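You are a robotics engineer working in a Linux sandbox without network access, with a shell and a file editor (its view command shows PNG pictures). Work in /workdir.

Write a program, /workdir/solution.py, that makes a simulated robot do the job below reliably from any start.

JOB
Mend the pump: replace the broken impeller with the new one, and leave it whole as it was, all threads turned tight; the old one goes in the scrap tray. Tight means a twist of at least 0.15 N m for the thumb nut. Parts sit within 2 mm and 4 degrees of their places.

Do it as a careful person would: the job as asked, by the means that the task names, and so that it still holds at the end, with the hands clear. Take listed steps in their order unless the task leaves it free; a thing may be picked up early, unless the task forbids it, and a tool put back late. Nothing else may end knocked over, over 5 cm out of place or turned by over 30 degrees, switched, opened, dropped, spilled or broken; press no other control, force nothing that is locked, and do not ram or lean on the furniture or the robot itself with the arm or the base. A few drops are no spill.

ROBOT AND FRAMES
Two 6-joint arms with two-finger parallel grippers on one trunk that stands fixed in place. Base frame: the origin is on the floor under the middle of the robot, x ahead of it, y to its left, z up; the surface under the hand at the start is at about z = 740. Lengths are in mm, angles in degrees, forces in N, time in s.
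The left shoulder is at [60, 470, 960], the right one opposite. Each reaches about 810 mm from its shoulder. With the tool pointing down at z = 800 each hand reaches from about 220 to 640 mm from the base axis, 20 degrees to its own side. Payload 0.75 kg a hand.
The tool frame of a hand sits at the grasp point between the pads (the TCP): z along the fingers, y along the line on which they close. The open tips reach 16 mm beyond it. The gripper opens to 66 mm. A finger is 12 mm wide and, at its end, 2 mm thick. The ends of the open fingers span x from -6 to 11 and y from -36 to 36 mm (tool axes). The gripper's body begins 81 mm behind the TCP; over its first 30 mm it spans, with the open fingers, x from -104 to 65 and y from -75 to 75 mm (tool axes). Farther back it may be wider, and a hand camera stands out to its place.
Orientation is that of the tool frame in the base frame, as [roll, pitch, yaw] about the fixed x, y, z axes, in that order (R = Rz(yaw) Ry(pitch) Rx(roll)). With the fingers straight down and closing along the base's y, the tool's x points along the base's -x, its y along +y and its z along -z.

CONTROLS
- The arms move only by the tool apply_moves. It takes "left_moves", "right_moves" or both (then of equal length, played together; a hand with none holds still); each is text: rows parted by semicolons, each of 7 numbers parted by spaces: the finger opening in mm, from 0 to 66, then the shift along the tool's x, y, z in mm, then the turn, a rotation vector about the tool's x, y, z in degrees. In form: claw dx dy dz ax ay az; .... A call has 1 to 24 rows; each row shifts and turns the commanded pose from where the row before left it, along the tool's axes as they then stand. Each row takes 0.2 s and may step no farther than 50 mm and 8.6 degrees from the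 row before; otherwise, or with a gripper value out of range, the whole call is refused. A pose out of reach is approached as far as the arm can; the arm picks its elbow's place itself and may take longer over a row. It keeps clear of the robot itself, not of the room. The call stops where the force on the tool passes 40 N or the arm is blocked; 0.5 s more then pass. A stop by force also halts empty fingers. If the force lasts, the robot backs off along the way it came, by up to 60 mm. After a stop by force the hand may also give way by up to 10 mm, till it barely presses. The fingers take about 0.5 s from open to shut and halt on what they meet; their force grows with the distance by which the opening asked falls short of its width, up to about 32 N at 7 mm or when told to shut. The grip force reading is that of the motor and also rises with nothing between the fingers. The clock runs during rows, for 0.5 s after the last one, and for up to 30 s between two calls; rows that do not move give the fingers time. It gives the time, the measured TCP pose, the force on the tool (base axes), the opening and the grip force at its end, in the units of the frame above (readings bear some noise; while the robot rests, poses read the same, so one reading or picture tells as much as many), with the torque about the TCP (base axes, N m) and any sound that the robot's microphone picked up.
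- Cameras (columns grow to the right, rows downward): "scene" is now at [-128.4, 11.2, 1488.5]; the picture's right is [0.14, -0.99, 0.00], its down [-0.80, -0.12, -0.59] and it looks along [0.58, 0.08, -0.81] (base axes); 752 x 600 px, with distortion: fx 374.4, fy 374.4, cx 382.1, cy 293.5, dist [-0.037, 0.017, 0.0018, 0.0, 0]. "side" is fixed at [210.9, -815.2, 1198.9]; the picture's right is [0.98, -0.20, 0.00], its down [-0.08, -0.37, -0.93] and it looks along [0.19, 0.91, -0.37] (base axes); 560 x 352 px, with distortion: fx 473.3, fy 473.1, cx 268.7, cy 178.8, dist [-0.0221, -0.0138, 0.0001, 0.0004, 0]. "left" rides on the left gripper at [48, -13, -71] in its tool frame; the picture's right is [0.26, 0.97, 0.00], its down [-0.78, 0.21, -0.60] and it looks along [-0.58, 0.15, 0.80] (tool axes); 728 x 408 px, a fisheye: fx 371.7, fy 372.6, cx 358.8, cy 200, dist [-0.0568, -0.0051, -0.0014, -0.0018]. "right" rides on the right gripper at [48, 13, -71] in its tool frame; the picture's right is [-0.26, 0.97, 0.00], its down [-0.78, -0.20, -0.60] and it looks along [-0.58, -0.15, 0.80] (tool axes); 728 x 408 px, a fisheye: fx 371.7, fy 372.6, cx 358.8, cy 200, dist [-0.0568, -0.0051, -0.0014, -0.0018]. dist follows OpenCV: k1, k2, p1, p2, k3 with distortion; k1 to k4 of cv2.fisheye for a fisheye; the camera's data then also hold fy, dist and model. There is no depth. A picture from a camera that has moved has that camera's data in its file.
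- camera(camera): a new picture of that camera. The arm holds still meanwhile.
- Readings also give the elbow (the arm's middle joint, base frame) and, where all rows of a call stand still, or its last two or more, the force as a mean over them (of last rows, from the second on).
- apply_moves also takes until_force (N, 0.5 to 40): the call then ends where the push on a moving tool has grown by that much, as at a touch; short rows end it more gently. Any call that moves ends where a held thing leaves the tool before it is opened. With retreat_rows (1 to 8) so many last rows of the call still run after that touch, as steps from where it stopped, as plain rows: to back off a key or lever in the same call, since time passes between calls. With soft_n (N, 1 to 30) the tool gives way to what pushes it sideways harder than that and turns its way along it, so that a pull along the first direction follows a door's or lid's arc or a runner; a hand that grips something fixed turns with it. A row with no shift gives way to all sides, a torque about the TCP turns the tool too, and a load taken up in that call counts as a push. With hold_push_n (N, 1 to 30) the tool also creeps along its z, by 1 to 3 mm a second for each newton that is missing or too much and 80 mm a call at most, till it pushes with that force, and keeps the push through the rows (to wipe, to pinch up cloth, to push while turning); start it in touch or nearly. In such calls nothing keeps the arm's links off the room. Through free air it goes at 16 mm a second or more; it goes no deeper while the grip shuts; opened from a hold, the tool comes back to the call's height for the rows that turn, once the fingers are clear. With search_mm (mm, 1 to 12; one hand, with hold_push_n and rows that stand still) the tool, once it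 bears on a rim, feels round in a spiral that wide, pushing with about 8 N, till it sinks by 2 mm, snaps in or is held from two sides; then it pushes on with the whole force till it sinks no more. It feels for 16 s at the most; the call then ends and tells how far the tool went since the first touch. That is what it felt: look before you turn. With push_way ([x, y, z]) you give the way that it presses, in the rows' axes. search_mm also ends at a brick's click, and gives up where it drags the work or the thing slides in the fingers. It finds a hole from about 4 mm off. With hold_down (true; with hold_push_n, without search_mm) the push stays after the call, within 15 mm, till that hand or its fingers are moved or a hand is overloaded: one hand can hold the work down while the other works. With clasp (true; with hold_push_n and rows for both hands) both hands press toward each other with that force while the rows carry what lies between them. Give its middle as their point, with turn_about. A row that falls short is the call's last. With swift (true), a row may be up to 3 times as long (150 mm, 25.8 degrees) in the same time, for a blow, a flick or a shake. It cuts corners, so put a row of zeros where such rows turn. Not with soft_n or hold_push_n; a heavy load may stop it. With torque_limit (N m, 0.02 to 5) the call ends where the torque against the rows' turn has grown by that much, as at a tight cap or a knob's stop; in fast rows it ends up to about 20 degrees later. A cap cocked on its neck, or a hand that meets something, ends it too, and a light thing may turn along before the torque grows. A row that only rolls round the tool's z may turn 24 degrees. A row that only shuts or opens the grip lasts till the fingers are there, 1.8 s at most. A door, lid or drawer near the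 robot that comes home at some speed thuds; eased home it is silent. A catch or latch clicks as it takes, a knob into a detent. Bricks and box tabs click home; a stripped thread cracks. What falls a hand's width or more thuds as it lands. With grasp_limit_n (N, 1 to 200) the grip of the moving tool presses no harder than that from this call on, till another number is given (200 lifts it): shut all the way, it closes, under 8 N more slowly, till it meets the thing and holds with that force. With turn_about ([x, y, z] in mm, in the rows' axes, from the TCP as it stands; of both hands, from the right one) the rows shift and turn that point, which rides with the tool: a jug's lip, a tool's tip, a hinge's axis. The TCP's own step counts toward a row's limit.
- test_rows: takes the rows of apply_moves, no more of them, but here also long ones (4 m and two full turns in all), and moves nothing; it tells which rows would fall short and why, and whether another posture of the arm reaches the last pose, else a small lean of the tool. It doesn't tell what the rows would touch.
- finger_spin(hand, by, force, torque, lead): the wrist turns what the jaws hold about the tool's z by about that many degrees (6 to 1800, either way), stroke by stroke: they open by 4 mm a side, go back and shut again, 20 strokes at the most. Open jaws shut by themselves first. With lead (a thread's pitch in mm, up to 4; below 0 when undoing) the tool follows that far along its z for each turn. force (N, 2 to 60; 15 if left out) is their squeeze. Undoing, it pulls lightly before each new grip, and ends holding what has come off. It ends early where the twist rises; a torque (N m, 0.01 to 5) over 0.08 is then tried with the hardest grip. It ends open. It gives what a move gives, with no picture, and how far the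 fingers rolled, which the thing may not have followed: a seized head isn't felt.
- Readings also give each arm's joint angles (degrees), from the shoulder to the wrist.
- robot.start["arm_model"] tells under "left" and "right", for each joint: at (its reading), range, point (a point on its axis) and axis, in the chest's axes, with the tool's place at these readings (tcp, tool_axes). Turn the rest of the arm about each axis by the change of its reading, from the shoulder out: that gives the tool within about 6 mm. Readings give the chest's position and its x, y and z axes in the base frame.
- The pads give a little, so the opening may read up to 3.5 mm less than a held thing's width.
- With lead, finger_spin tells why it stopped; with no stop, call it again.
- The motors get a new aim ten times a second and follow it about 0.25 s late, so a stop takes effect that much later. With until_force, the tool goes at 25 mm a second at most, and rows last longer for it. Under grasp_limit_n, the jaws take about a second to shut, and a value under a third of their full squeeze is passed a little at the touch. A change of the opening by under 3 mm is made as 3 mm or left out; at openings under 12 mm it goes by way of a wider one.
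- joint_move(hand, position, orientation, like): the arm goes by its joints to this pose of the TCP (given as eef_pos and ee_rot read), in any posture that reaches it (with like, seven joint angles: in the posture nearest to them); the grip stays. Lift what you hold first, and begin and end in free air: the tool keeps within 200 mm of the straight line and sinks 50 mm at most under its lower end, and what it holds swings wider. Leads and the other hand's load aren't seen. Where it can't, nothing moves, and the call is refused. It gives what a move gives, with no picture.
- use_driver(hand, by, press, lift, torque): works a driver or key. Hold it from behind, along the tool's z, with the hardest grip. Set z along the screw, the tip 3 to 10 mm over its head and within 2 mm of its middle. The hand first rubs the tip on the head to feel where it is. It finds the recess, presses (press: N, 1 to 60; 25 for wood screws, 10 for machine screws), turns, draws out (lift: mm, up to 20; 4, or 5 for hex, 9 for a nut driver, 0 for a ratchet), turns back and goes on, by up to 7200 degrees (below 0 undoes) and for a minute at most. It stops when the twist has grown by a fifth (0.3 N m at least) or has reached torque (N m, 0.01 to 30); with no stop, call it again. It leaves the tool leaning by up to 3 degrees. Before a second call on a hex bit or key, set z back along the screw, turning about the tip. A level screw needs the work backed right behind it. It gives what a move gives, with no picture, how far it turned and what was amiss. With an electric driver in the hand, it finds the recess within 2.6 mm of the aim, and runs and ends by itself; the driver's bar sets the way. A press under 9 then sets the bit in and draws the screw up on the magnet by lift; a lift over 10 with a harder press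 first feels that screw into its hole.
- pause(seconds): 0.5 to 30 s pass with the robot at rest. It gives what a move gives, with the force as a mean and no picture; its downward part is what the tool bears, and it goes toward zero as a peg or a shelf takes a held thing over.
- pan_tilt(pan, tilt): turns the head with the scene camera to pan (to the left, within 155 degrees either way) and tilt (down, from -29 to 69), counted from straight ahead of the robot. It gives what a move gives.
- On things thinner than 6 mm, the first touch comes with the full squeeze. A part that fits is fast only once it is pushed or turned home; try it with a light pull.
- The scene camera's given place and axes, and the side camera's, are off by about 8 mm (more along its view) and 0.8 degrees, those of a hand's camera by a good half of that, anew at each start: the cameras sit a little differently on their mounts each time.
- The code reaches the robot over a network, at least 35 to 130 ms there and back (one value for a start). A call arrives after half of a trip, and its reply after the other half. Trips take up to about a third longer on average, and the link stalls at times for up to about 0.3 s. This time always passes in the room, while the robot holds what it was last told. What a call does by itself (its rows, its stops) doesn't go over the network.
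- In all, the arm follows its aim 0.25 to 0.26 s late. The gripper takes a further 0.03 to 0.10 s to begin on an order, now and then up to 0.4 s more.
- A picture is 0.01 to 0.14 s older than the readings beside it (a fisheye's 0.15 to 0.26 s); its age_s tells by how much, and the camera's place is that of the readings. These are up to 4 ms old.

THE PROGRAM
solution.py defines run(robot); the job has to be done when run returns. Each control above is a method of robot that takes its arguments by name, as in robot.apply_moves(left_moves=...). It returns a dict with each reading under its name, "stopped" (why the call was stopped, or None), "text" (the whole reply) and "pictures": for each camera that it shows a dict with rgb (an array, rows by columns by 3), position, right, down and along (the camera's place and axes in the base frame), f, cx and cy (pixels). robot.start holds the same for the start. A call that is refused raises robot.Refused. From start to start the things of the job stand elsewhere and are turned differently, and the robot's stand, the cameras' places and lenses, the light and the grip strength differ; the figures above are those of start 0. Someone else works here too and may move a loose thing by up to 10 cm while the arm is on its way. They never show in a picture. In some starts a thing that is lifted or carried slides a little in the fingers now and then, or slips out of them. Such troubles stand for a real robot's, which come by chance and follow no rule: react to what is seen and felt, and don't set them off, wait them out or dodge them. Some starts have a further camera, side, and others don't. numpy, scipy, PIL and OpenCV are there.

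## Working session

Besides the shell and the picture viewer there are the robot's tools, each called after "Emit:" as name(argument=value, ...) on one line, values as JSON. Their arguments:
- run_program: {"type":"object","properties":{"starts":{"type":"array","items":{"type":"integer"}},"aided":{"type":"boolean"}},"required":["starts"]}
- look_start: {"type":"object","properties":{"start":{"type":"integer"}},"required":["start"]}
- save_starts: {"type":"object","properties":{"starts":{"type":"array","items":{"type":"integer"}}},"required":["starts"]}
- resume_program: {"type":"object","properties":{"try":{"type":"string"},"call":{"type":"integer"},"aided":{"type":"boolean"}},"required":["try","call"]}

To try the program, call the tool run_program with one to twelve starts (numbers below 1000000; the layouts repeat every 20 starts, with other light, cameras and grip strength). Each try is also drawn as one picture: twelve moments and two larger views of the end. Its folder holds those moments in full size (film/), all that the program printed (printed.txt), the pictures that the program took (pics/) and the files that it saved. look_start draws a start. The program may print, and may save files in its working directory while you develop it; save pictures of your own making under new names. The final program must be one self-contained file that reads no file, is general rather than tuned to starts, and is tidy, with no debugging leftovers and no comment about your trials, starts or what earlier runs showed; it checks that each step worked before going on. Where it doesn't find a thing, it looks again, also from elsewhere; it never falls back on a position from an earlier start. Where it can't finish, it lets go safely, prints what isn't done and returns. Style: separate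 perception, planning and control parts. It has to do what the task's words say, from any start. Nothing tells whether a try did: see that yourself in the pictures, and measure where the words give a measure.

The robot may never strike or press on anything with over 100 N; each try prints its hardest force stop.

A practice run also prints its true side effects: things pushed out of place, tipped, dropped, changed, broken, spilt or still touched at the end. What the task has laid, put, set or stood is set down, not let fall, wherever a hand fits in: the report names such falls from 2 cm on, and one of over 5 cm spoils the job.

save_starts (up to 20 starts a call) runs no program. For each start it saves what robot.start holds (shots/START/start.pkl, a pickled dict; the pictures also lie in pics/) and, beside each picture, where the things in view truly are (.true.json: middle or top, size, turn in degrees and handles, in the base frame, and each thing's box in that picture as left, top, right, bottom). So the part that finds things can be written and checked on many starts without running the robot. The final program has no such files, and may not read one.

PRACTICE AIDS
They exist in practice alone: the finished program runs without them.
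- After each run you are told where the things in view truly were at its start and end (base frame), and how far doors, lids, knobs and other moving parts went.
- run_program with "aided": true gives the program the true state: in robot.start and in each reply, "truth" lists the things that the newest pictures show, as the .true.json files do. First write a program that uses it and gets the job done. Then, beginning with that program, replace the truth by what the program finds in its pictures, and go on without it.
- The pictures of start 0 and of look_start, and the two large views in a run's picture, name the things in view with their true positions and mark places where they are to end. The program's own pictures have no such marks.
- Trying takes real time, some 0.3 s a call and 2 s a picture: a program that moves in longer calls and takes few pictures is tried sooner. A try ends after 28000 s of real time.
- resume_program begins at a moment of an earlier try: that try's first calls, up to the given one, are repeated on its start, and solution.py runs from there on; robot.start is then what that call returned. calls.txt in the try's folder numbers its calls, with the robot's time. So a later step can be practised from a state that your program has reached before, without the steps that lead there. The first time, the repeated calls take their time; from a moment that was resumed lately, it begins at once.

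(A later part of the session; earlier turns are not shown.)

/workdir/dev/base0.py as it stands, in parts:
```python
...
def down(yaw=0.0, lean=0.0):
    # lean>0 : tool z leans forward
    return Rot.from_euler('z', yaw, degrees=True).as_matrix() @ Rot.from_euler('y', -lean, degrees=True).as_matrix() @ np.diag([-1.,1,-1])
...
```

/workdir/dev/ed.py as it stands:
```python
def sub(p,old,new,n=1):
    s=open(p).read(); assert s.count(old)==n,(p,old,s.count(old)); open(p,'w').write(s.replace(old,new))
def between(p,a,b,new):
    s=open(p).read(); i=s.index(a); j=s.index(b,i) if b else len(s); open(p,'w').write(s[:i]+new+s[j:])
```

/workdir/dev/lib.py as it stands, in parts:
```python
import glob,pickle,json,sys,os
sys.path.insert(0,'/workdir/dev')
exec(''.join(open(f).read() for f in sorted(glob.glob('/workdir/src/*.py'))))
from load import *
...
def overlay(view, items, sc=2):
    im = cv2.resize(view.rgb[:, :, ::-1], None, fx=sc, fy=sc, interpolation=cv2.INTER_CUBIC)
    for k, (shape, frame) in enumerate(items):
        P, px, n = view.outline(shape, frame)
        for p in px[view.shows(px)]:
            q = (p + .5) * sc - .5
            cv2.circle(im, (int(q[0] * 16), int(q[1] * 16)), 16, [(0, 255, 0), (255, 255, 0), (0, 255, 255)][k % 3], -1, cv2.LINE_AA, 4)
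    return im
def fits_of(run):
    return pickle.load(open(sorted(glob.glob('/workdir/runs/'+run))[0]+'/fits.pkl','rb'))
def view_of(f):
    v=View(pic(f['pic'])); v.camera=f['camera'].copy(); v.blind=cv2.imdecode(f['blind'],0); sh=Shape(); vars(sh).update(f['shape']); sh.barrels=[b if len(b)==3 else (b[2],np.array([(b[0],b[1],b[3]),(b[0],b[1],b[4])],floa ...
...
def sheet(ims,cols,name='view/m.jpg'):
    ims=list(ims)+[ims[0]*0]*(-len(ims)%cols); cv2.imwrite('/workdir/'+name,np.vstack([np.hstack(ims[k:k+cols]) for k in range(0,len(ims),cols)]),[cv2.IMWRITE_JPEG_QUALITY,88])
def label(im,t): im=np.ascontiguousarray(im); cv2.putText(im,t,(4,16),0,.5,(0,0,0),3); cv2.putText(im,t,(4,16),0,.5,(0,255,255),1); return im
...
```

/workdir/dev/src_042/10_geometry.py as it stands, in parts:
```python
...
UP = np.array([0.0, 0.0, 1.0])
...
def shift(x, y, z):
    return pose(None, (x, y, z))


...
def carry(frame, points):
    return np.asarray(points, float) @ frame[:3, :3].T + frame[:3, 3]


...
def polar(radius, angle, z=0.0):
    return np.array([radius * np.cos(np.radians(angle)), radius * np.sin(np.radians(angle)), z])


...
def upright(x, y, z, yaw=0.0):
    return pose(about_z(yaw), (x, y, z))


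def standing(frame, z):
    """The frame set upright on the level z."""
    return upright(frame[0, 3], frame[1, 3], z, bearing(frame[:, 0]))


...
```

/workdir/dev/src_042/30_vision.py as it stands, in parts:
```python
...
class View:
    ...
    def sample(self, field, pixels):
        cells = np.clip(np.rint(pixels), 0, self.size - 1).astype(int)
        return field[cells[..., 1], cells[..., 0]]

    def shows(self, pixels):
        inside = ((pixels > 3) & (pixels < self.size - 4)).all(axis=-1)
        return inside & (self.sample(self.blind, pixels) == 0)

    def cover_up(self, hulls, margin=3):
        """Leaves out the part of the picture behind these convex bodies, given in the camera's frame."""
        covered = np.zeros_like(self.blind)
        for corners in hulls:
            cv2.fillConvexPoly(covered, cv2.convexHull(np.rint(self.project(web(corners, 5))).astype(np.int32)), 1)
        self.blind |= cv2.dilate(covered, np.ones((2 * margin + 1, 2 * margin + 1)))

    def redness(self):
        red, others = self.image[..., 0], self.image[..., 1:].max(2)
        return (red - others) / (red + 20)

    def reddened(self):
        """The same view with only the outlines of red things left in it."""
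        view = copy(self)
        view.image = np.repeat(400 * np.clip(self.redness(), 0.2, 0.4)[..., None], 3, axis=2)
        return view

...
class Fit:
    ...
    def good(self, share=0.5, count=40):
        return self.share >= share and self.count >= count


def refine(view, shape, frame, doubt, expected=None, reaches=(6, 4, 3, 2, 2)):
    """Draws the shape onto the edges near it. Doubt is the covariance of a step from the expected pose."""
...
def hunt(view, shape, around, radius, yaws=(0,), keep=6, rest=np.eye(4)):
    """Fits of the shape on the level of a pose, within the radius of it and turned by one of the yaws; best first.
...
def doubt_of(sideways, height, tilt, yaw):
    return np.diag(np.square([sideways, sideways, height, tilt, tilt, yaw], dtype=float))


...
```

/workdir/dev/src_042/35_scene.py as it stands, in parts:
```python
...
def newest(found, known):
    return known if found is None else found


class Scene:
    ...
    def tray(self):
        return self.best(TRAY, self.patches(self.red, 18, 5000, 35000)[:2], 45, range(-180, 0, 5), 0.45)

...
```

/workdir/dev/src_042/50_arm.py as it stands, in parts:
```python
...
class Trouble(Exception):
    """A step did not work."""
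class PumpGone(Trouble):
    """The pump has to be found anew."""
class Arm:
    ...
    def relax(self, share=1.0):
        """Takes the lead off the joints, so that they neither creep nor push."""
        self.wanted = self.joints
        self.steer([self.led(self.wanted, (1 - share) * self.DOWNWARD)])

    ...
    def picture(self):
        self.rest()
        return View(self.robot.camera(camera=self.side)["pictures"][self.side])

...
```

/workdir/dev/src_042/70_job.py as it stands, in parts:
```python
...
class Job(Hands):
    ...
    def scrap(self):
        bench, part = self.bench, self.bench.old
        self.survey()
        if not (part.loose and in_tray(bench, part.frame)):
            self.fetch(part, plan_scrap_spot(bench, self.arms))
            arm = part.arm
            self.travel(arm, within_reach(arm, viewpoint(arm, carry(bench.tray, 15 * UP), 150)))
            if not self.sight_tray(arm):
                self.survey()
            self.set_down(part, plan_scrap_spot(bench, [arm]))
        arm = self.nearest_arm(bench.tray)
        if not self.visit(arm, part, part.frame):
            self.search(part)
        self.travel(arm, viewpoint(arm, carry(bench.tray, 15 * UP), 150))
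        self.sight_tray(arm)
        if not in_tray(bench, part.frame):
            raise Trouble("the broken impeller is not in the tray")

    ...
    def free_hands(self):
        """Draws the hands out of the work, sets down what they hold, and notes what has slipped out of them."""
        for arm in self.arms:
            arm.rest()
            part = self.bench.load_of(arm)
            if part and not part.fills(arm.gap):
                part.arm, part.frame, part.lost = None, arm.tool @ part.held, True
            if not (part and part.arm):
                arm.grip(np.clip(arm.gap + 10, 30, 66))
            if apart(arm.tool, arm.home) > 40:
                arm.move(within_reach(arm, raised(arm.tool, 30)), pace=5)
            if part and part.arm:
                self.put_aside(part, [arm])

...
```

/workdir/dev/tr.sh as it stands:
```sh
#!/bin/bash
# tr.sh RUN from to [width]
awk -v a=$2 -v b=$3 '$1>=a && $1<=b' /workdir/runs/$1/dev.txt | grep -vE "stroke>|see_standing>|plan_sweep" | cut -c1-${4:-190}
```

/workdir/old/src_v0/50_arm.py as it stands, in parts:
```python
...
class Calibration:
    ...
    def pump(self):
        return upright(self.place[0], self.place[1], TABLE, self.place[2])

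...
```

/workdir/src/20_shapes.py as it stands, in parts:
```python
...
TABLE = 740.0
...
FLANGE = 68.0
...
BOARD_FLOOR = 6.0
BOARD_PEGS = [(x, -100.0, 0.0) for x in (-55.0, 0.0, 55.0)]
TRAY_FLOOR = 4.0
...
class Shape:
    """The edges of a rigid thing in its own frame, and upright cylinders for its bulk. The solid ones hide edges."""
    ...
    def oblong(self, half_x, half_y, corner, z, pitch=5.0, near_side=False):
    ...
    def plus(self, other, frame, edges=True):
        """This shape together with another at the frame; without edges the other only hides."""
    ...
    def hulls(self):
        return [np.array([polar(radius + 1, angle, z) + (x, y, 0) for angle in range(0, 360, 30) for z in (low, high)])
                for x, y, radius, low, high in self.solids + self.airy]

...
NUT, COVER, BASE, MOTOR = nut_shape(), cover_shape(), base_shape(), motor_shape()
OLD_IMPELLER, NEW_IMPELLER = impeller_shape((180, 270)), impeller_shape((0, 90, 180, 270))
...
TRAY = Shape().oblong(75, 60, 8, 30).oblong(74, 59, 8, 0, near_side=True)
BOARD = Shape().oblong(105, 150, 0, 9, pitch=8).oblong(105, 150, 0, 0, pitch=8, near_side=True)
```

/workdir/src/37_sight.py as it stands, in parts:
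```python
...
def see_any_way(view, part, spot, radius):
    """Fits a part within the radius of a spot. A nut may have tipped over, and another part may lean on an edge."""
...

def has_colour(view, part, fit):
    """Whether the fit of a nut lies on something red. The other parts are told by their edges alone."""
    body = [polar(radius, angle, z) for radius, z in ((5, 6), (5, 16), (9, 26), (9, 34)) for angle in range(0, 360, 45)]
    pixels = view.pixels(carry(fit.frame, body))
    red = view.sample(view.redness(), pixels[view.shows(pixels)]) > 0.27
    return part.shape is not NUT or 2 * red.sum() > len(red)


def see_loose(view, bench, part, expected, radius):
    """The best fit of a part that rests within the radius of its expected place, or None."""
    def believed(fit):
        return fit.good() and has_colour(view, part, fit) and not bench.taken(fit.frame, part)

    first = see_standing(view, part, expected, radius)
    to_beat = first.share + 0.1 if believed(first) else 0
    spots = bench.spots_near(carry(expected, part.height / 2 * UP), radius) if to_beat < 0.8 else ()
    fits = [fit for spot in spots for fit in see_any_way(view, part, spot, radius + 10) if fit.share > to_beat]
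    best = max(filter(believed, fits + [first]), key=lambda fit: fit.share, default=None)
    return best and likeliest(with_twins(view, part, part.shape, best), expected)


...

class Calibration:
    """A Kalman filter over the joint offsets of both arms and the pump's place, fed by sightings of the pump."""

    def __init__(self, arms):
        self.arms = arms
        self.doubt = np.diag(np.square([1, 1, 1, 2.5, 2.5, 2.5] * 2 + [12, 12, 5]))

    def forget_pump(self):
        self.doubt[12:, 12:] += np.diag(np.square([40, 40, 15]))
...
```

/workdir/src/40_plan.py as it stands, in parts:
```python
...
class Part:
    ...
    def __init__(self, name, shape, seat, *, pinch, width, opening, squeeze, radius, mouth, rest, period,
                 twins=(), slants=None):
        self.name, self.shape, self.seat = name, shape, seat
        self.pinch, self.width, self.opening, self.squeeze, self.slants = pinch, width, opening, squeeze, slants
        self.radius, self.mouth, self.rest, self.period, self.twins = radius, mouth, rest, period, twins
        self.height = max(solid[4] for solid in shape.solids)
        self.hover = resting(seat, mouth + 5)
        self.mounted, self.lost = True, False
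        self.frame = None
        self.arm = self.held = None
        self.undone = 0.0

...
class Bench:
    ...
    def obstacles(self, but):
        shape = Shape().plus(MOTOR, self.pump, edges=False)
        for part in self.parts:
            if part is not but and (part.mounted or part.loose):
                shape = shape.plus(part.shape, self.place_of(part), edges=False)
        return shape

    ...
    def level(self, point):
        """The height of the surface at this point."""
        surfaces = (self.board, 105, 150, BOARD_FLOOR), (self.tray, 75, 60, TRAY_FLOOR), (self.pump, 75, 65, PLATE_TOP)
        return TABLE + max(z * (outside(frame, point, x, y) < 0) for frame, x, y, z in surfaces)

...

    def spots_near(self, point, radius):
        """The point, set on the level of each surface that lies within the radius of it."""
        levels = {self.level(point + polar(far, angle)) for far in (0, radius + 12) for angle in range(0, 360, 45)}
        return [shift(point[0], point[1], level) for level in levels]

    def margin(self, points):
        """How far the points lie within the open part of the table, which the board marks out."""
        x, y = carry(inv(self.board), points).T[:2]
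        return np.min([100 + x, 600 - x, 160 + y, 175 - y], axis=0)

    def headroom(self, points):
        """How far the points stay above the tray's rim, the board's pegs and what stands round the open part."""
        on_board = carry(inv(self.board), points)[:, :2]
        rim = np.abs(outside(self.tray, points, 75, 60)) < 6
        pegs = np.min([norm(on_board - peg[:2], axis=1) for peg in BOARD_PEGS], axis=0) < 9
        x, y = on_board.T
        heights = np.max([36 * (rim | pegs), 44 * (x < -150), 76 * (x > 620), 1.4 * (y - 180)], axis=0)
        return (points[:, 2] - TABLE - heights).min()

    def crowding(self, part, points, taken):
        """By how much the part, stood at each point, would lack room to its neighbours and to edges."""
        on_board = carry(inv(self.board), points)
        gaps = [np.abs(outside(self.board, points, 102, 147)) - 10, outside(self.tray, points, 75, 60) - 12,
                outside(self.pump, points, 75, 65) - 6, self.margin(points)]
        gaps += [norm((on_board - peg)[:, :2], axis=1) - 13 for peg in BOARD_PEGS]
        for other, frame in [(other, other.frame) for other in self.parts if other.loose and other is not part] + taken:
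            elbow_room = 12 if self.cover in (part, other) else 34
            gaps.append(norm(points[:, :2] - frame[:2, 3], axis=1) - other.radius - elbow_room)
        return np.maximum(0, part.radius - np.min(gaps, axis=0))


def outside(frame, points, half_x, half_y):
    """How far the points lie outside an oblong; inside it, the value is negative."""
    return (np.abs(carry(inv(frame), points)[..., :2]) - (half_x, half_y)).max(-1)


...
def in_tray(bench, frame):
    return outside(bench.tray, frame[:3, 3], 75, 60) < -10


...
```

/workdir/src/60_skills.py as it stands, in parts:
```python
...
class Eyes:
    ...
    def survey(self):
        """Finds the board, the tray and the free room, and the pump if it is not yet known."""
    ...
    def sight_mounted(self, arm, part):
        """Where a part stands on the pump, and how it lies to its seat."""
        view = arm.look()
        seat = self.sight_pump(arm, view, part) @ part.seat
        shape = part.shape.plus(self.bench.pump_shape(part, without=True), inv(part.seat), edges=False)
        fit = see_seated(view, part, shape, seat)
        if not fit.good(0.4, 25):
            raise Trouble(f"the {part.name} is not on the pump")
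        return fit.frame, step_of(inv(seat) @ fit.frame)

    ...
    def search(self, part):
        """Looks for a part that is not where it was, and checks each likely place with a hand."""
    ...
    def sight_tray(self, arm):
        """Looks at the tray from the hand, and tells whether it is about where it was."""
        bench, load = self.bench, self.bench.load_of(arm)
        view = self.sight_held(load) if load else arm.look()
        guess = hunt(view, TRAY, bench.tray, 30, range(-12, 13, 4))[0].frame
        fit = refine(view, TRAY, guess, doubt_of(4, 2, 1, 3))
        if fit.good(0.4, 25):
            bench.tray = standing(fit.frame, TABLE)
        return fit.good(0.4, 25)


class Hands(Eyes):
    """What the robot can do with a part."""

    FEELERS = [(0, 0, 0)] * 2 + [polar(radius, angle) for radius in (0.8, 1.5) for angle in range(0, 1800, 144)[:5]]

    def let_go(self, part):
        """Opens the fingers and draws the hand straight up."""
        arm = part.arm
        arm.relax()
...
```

```bash
cd /workdir && dev/tr.sh 042_start77 965 1400 190 | grep  "take \|set_down\|recover\|sight_loose\|!!\|settle> n[2-9]" | head -50
```

```text
 971 1151    !! None heard: thud
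 971 1151  recover ***** the held thing left the tool
 981 1161    sight_loose> False thumb nut at (357.1 -91.7 818.0 y-59.9 t0.0) -> (382.1 -95.5 887.9 y-72.4 t1.1) true [399, -14, 831] y-59 t0
 983 1169    sight_loose> False thumb nut at (357.1 -91.7 828.0 y-59.9 t0.0) -> (382.1 -95.5 887.9 y-72.4 t1.1) true [399, -14, 831] y-59 t0
 990 1184     sight_loose> False thumb nut at (463.1 -12.1 740.0 y0.0 t0.0) -> (382.1 -95.5 887.9 y-72.4 t1.1) true [399, -14, 831] y-59 t0
1006 1204     sight_loose> False thumb nut at (382.1 -95.5 754.5 y0.0 t0.0) -> (382.1 -95.5 887.9 y-72.4 t1.1) true [435, -152, 758] y-163 t180
1009 1213     sight_loose> False thumb nut at (442.1 -95.5 740.0 y0.0 t0.0) -> (382.1 -95.5 887.9 y-72.4 t1.1) true [435, -152, 758] y-163 t180
1013 1223     sight_loose> False thumb nut at (412.1 -43.6 754.5 y0.0 t0.0) -> (382.1 -95.5 887.9 y-72.4 t1.1) true [399, -14, 831] y-59 t0
1017 1237     sight_loose> False thumb nut at (322.1 -95.5 754.5 y0.0 t0.0) -> (382.1 -95.5 887.9 y-72.4 t1.1) true [312, -11, 831] y-59 t0
1021 1251     sight_loose> False thumb nut at (352.1 -147.5 740.0 y0.0 t0.0) -> (382.1 -95.5 887.9 y-72.4 t1.1) true [435, -152, 758] y-163 t180
1025 1270     sight_loose> True thumb nut at (412.1 -147.5 740.0 y0.0 t0.0) -> (433.0 -150.8 776.1 y-180.0 t179.5) true [435, -152, 758] y-163 t180
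1029 1289   sight_loose> True thumb nut at (433.0 -150.8 776.1 y-180.0 t179.5) -> (432.8 -151.6 776.2 y-180.0 t179.3) true [435, -152, 758] y-163 t180
1029 1289   take thumb nut right h300 l-12 c12.5 r12.5
1037 1301    sight_loose> True thumb nut at (432.8 -151.6 776.2 y-180.0 t179.3) -> (432.6 -153.1 776.7 y-180.0 t179.3) true [435, -152, 758] y-163 t180
1052 1317    settle> n5 [-0.  -0.  -2.6] reach 483
1058 1324   set_down thumb nut (318.9 -186.3 776.2 y-119.7 t178.9)
1070 1342    sight_loose> True thumb nut at (318.2 -183.8 776.2 y-119.6 t179.0) -> (318.5 -183.9 776.5 y-119.6 t179.5) true [321, -184, 758] y-104 t180
1075 1354   sight_loose> True thumb nut at (318.5 -183.9 776.5 y-119.6 t179.5) -> (318.1 -183.1 776.3 y-119.6 t179.6) true [321, -184, 758] y-104 t180
1075 1354   take thumb nut right h0 l-30 c0.0 r0.0
1084 1366    settle> n2 [-0.   0.3  0.6] reach 463
1086 1367    sight_loose> True thumb nut at (318.1 -183.1 776.3 y-119.6 t179.6) -> (318.3 -183.6 775.9 y-119.6 t179.5) true [321, -184, 758] y-104 t180
1095 1377    settle> n3 [-0.4  0.6 -0.2] reach 464
1101 1384   set_down thumb nut (318.1 -178.0 763.4 y-121.1 t108.3)
1115 1406    sight_loose> True thumb nut at (320.8 -173.4 763.4 y-121.6 t107.8) -> (309.5 -167.5 746.7 y-20.6 t81.2) true [334, -173, 751] y-109 t81
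1120 1419   sight_loose> True thumb nut at (309.5 -167.5 746.7 y-20.6 t81.2) -> (315.4 -165.8 745.2 y-20.6 t81.1) true [334, -173, 751] y-109 t81
1120 1419   take thumb nut right h-21 l0 c0.0 r0.0
1128 1430    sight_loose> True thumb nut at (315.4 -165.8 745.2 y-20.6 t81.1) -> (315.6 -167.5 744.9 y-20.6 t80.9) true [334, -173, 751] y-109 t81
1137 1439    settle> n3 [-0.1  0.9  0.3] reach 408
1143 1446   set_down thumb nut (287.1 -186.7 749.0 y0.4 t81.0)
1155 1463    sight_loose> True thumb nut at (287.6 -182.4 749.0 y4.4 t80.5) -> (287.3 -181.9 744.5 y4.3 t80.3) true [307, -182, 751] y-87 t81
1160 1474   sight_loose> True thumb nut at (287.3 -181.9 744.5 y4.3 t80.3) -> (287.0 -180.6 744.6 y4.2 t80.2) true [307, -182, 751] y-87 t81
1160 1474   take thumb nut right h0 l-30 c0.0 r0.0
1168 1484    sight_loose> True thumb nut at (287.0 -180.6 744.6 y4.2 t80.2) -> (287.1 -181.3 746.4 y4.3 t80.4) true [307, -182, 751] y-87 t81
1174 1490    settle> n2 [-0.4 -0.2 -0.3] reach 466
1180 1497   set_down thumb nut (537.0 -154.4 740.7 y-39.1 t4.1)
1193 1515    sight_loose> True thumb nut at (536.8 -150.2 740.7 y-39.0 t0.0) -> (535.1 -147.7 738.9 y-38.9 t0.0) true [539, -150, 758] y-116 t0
1198 1522   sight_loose> True thumb nut at (535.1 -147.7 738.9 y-38.9 t0.0) -> (537.8 -148.5 739.1 y-38.9 t0.0) true [539, -150, 758] y-116 t0
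1198 1522   take thumb nut right h14 l0 c0.4 r0.0
1206 1532    sight_loose> True thumb nut at (537.8 -148.5 739.1 y-38.9 t0.0) -> (537.7 -148.4 739.3 y-38.9 t0.0) true [539, -150, 758] y-116 t0
1226 1559    settle> n2 [ 0.   0.4 -0.1] reach 494
1237 1570    settle> n3 [-0.4  0.1 -0.1] reach 494
1260 1594    settle> n7 [-0.5  0.3 -0.1] reach 494
1280 1614    settle> n6 [-0.3 -0.2  1. ] reach 488
1304 1638    settle> n5 [-0.2  0.6  2.1] reach 499
1306 1639  recover ***** the thumb nut has slid in the fingers
1310 1645   set_down thumb nut (264.0 -162.0 740.0 y0.0 t0.0)
1322 1658    sight_loose> True thumb nut at (264.8 -158.0 740.0 y3.8 t0.0) -> (263.5 -158.4 739.6 y3.8 t0.0) true [267, -158, 758] y-67 t0
1325 1660   sight_loose> True thumb nut at (263.5 -158.4 739.6 y3.8 t0.0) -> (264.1 -157.8 739.0 y3.8 t0.0) true [267, -158, 758] y-67 t0
1325 1660   take thumb nut right h57 l0 c0.0 r0.0
1331 1667    sight_loose> True thumb nut at (264.1 -157.8 739.0 y3.8 t0.0) -> (263.6 -158.3 739.4 y3.8 t0.0) true [267, -158, 758] y-67 t0
```

```bash
cd /workdir && cat > /tmp/ed5.py <<'E'
import sys; sys.path.insert(0,'/workdir/dev')
from ed import *
S='/workdir/src/'
sub(S+'30_vision.py','''    def reddened(self):''','''    def red_share(self, points):
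        """Which share of the points in sight is red in the picture."""
        pixels = self.pixels(points)
        red = self.sample(self.redness(), pixels[self.shows(pixels)]) > 0.27
        return red.sum() / max(1, len(red))

    def reddened(self):''')
between(S+'37_sight.py','def has_colour(','def see_loose(','''def has_colour(view, part, fit):
    """Whether the fit of a nut lies on something red. The other parts are told by their edges alone."""
    body = [polar(radius, angle, z) for radius, z in ((5, 6), (5, 16), (9, 26), (9, 34)) for angle in range(0, 360, 45)]
    return part.shape is not NUT or view.red_share(carry(fit.frame, body)) > 0.5


''')
sub(S+'37_sight.py','''    spots = bench.spots_near(carry(expected, part.height / 2 * UP), radius) if to_beat < 0.8 else ()
    fits = [fit for spot in spots for fit in see_any_way(view, part, spot, radius + 10) if fit.share > to_beat]
''','''    spots = bench.spots_near(expected, part, radius) if to_beat < 0.8 else ()
    fits = [fit for spot in spots for fit in see_any_way(view, part, spot, radius + 10) if fit.share > to_beat]
''')
sub(S+'37_sight.py','''class Calibration:''','''def see_tray(view, expected):
    """The tray's place if it stands near the expected one, or None."""
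    guess = hunt(view, TRAY, expected, 30, range(-12, 13, 4))[0].frame
    fit = refine(view, TRAY, guess, doubt_of(4, 2, 1, 3))
    floor = [(x, y, TRAY_FLOOR) for x in range(-60, 61, 20) for y in range(-45, 46, 15)]
    return standing(fit.frame, TABLE) if fit.good(0.4, 25) and view.red_share(carry(fit.frame, floor)) > 0.7 else None


class Calibration:''')
between(S+'60_skills.py','        guess = hunt(view, TRAY, bench.tray','class Hands(','''        tray = see_tray(view, bench.tray)
        bench.tray = newest(tray, bench.tray)
        return tray is not None


''')
P=S+'40_plan.py'
between(P,'    def spots_near(','    def margin(','''    def spots_near(self, frame, part, radius):
        """The place of a part, set on the level of each surface within the radius, unless it is up on the pump."""
        if frame[2, 3] > TABLE + FLANGE - 5:
            return [standing(frame, frame[2, 3])]
        point = carry(frame, part.height / 2 * UP)
        levels = {self.level(point + polar(far, angle)) for far in (0, radius + 12) for angle in range(0, 360, 45)}
        return [shift(point[0], point[1], level) for level in levels]

''')
between(P,'    def headroom(','    def crowding(','''    def headroom(self, points):
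        """How far the points stay above the tray's rim and what stands round the open part of the table."""
        x, y = carry(inv(self.board), points).T[:2]
        rim = np.abs(outside(self.tray, points, 75, 60)) < 6
        heights = np.max([36 * rim, 44 * (x < -150), 76 * (x > 620), 1.4 * (y - 180)], axis=0)
        return (points[:, 2] - TABLE - heights).min()

''')
sub(P,"shape = Shape().plus(MOTOR, self.pump, edges=False)","shape = Shape().plus(MOTOR, self.pump, edges=False).plus(BOARD, self.board, edges=False)")
sub(P,"self.mounted, self.lost = True, False","self.mounted, self.lost, self.fell = True, False, False")
sub(S+'20_shapes.py',"BOARD = Shape().oblong(105, 150, 0, 9, pitch=8).oblong(105, 150, 0, 0, pitch=8, near_side=True)\n","BOARD = Shape().oblong(105, 150, 0, 9, pitch=8).oblong(105, 150, 0, 0, pitch=8, near_side=True)\nBOARD.airy += [(x, y, 5, BOARD_FLOOR, 28) for x, y, _ in BOARD_PEGS]\n")
K=S+'60_skills.py'
sub(K,'raise Trouble(f"the {part.name} is not on the pump")','raise PumpGone(f"the {part.name} is not in its place on the pump")')
J=S+'70_job.py'
sub(J,'''        bench, part = self.bench, self.bench.old
        self.survey()
        if not (part.loose and in_tray(bench, part.frame)):
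''','''        """Lays the broken impeller in the tray. If it fell in there, it is taken up once more and laid down."""
        bench, part = self.bench, self.bench.old
        self.survey()
        if part.fell or not (part.loose and in_tray(bench, part.frame)):
            part.fell = False
''')
sub(J,"part.arm, part.frame, part.lost = None, arm.tool @ part.held, True\n            if not (part and part.arm):\n","part.arm, part.frame, part.lost, part.fell = None, arm.tool @ part.held, True, True\n            if not (part and part.arm):\n                arm.relax()\n")
E
python3 /tmp/ed5.py
cat > /tmp/ty.py <<'E'
import sys,re; sys.path.insert(0,'/workdir/dev')
from lib import *
floor = [(x, y, TRAY_FLOOR) for x in range(-60, 61, 20) for y in range(-45, 46, 15)]; ims=[]
for d in sorted(glob.glob('/workdir/runs/04*/fits.pkl'))+sorted(glob.glob('/workdir/runs/036*/fits.pkl')):
    run=d.split('/')[-2]; L=[l for l in open(d[:-8]+'dev.txt') if 'sight_tray>' in l]
    if not L: continue
    F={f['call']:f for f in fits_of(run) if f['tag']=='held'}
    for l in L:
        c=int(l.split()[0]); m=re.search(r'\(([-\d.]+) ([-\d.]+) [-\d.]+ y([-\d.]+)',l)
        if c in F and m:
            v,sh=view_of(F[c]); v.cover_up([carry(inv(v.camera)@F[c]['frame'],h) for h in OLD_IMPELLER.hulls()]); T=upright(float(m[1]),float(m[2]),TABLE,float(m[3])); P=carry(T,floor); px=v.pixels(P); r=v.sample(v.redness(),px[v.shows(px)])
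            print(run,c,l.split()[3],'%.2f'%v.red_share(P),len(r),np.percentile(r,[10,25,50]) if len(r) else '',l[l.index('('):].strip()[:70]); ims.append(label(cv2.resize(overlay(v,[(TRAY,T)],1),None,fx=.5,fy=.5),run))
sheet(ims[:16],4)
E
python3 /tmp/ty.py
```

```text
040_start21 405 True 1.00 21 [0.35 0.37 0.41] (330.5 -197.8 740.0 y-86.5 t0.0) true [339, -194, 755] y-85 t0
041_start48 353 True 0.21 19 [-0.03 -0.01 -0.  ] (429.5 -300.1 740.0 y-89.9 t0.0) true [386, -234, 755] y-87 t0
041_start48 403 True 1.00 19 [0.34 0.38 0.4 ] (388.8 -231.4 740.0 y-86.7 t0.0) true [389, -233, 755] y-87 t0
041_start58 567 True 1.00 25 [0.33 0.35 0.39] (318.5 -153.1 740.0 y-94.3 t0.0) true [328, -151, 755] y-95 t0
041_start59 410 False 0.44 18 [0.01 0.06 0.09] (457.2 -209.4 740.0 y-43.1 t0.0) true [392, -194, 755] y-54 t0
042_start68 426 True 0.42 24 [0.04 0.05 0.06] (414.8 -301.9 740.0 y-90.3 t0.0) true [386, -234, 755] y-87 t0
042_start68 476 True 1.00 22 [0.38 0.42 0.43] (387.2 -232.4 740.0 y-87.2 t0.0) true [389, -233, 755] y-87 t0
036_start0 360 True 1.00 20 [0.43 0.44 0.48] (512.1 -222.1 740.0 y-102.4 t0.0) true [509, -221, 755] y-102 t0
036_start1 401 True 0.83 24 [0.27 0.29 0.33] (331.9 -198.3 740.0 y-86.8 t0.0) true [339, -194, 755] y-85 t0
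036_start10 709 True 1.00 17 [0.34 0.36 0.39] (379.0 -173.7 740.0 y-58.7 t0.0) true [379, -179, 755] y-59 t0
036_start2 1002 True 1.00 26 [0.46 0.47 0.5 ] (657.7 -220.1 740.0 y-71.7 t0.0) true [648, -232, 755] y-72 t0
036_start3 439 True 1.00 30 [0.37 0.4  0.43] (332.4 -290.2 740.0 y-87.8 t0.0) true [333, -290, 755] y-88 t0
036_start6 367 True 1.00 15 [0.41 0.44 0.45] (429.7 -127.4 740.0 y-89.3 t0.0) true [427, -126, 755] y-89 t0
036_start8 498 True 1.00 21 [0.31 0.34 0.39] (385.4 -233.7 740.0 y-87.6 t0.0) true [386, -233, 755] y-87 t0
```

```bash
cd /workdir && ls && ls dev src && wc -l src/*.py
```

```text
__pycache__
ckpt
dev
old
pics
runs
shots
solution.py
src
start0
view
dev:
armdata.pkl
armfit.py
b.sh
base0.py
build.py
bundle.py
calls.py
dbg.py
drift.py
e1.py
e10.py
e11.py
e12.py
e13.py
e14.py
e15.py
e16.py
e17.py
e2.py
e3.py
e4.py
e5.py
e6.py
e7.py
e8.py
e9.py
ed.py
f1.py
f2.py
fingerfit.py
fingerfit2.py
held.py
impfit.py
kin.py
lib.py
load.py
logwrap.py
loosetest.py
map.py
mock.py
mont.py
mounts.pkl
o.sh
plans.py
pumpfit.py
pumpfit2.py
replay.py
rplans.py
slides.py
src_040
src_042
stage.py
t1.py
t2.py
t3.py
tight.py
tr.sh
trace.py
vis0.py

src:
10_geometry.py
20_shapes.py
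30_vision.py
35_scene.py
37_sight.py
40_plan.py
50_arm.py
60_skills.py
70_job.py
  140 src/10_geometry.py
  209 src/20_shapes.py
  255 src/30_vision.py
   71 src/35_scene.py
  139 src/37_sight.py
  420 src/40_plan.py
  191 src/50_arm.py
  417 src/60_skills.py
  137 src/70_job.py
 1979 total
```

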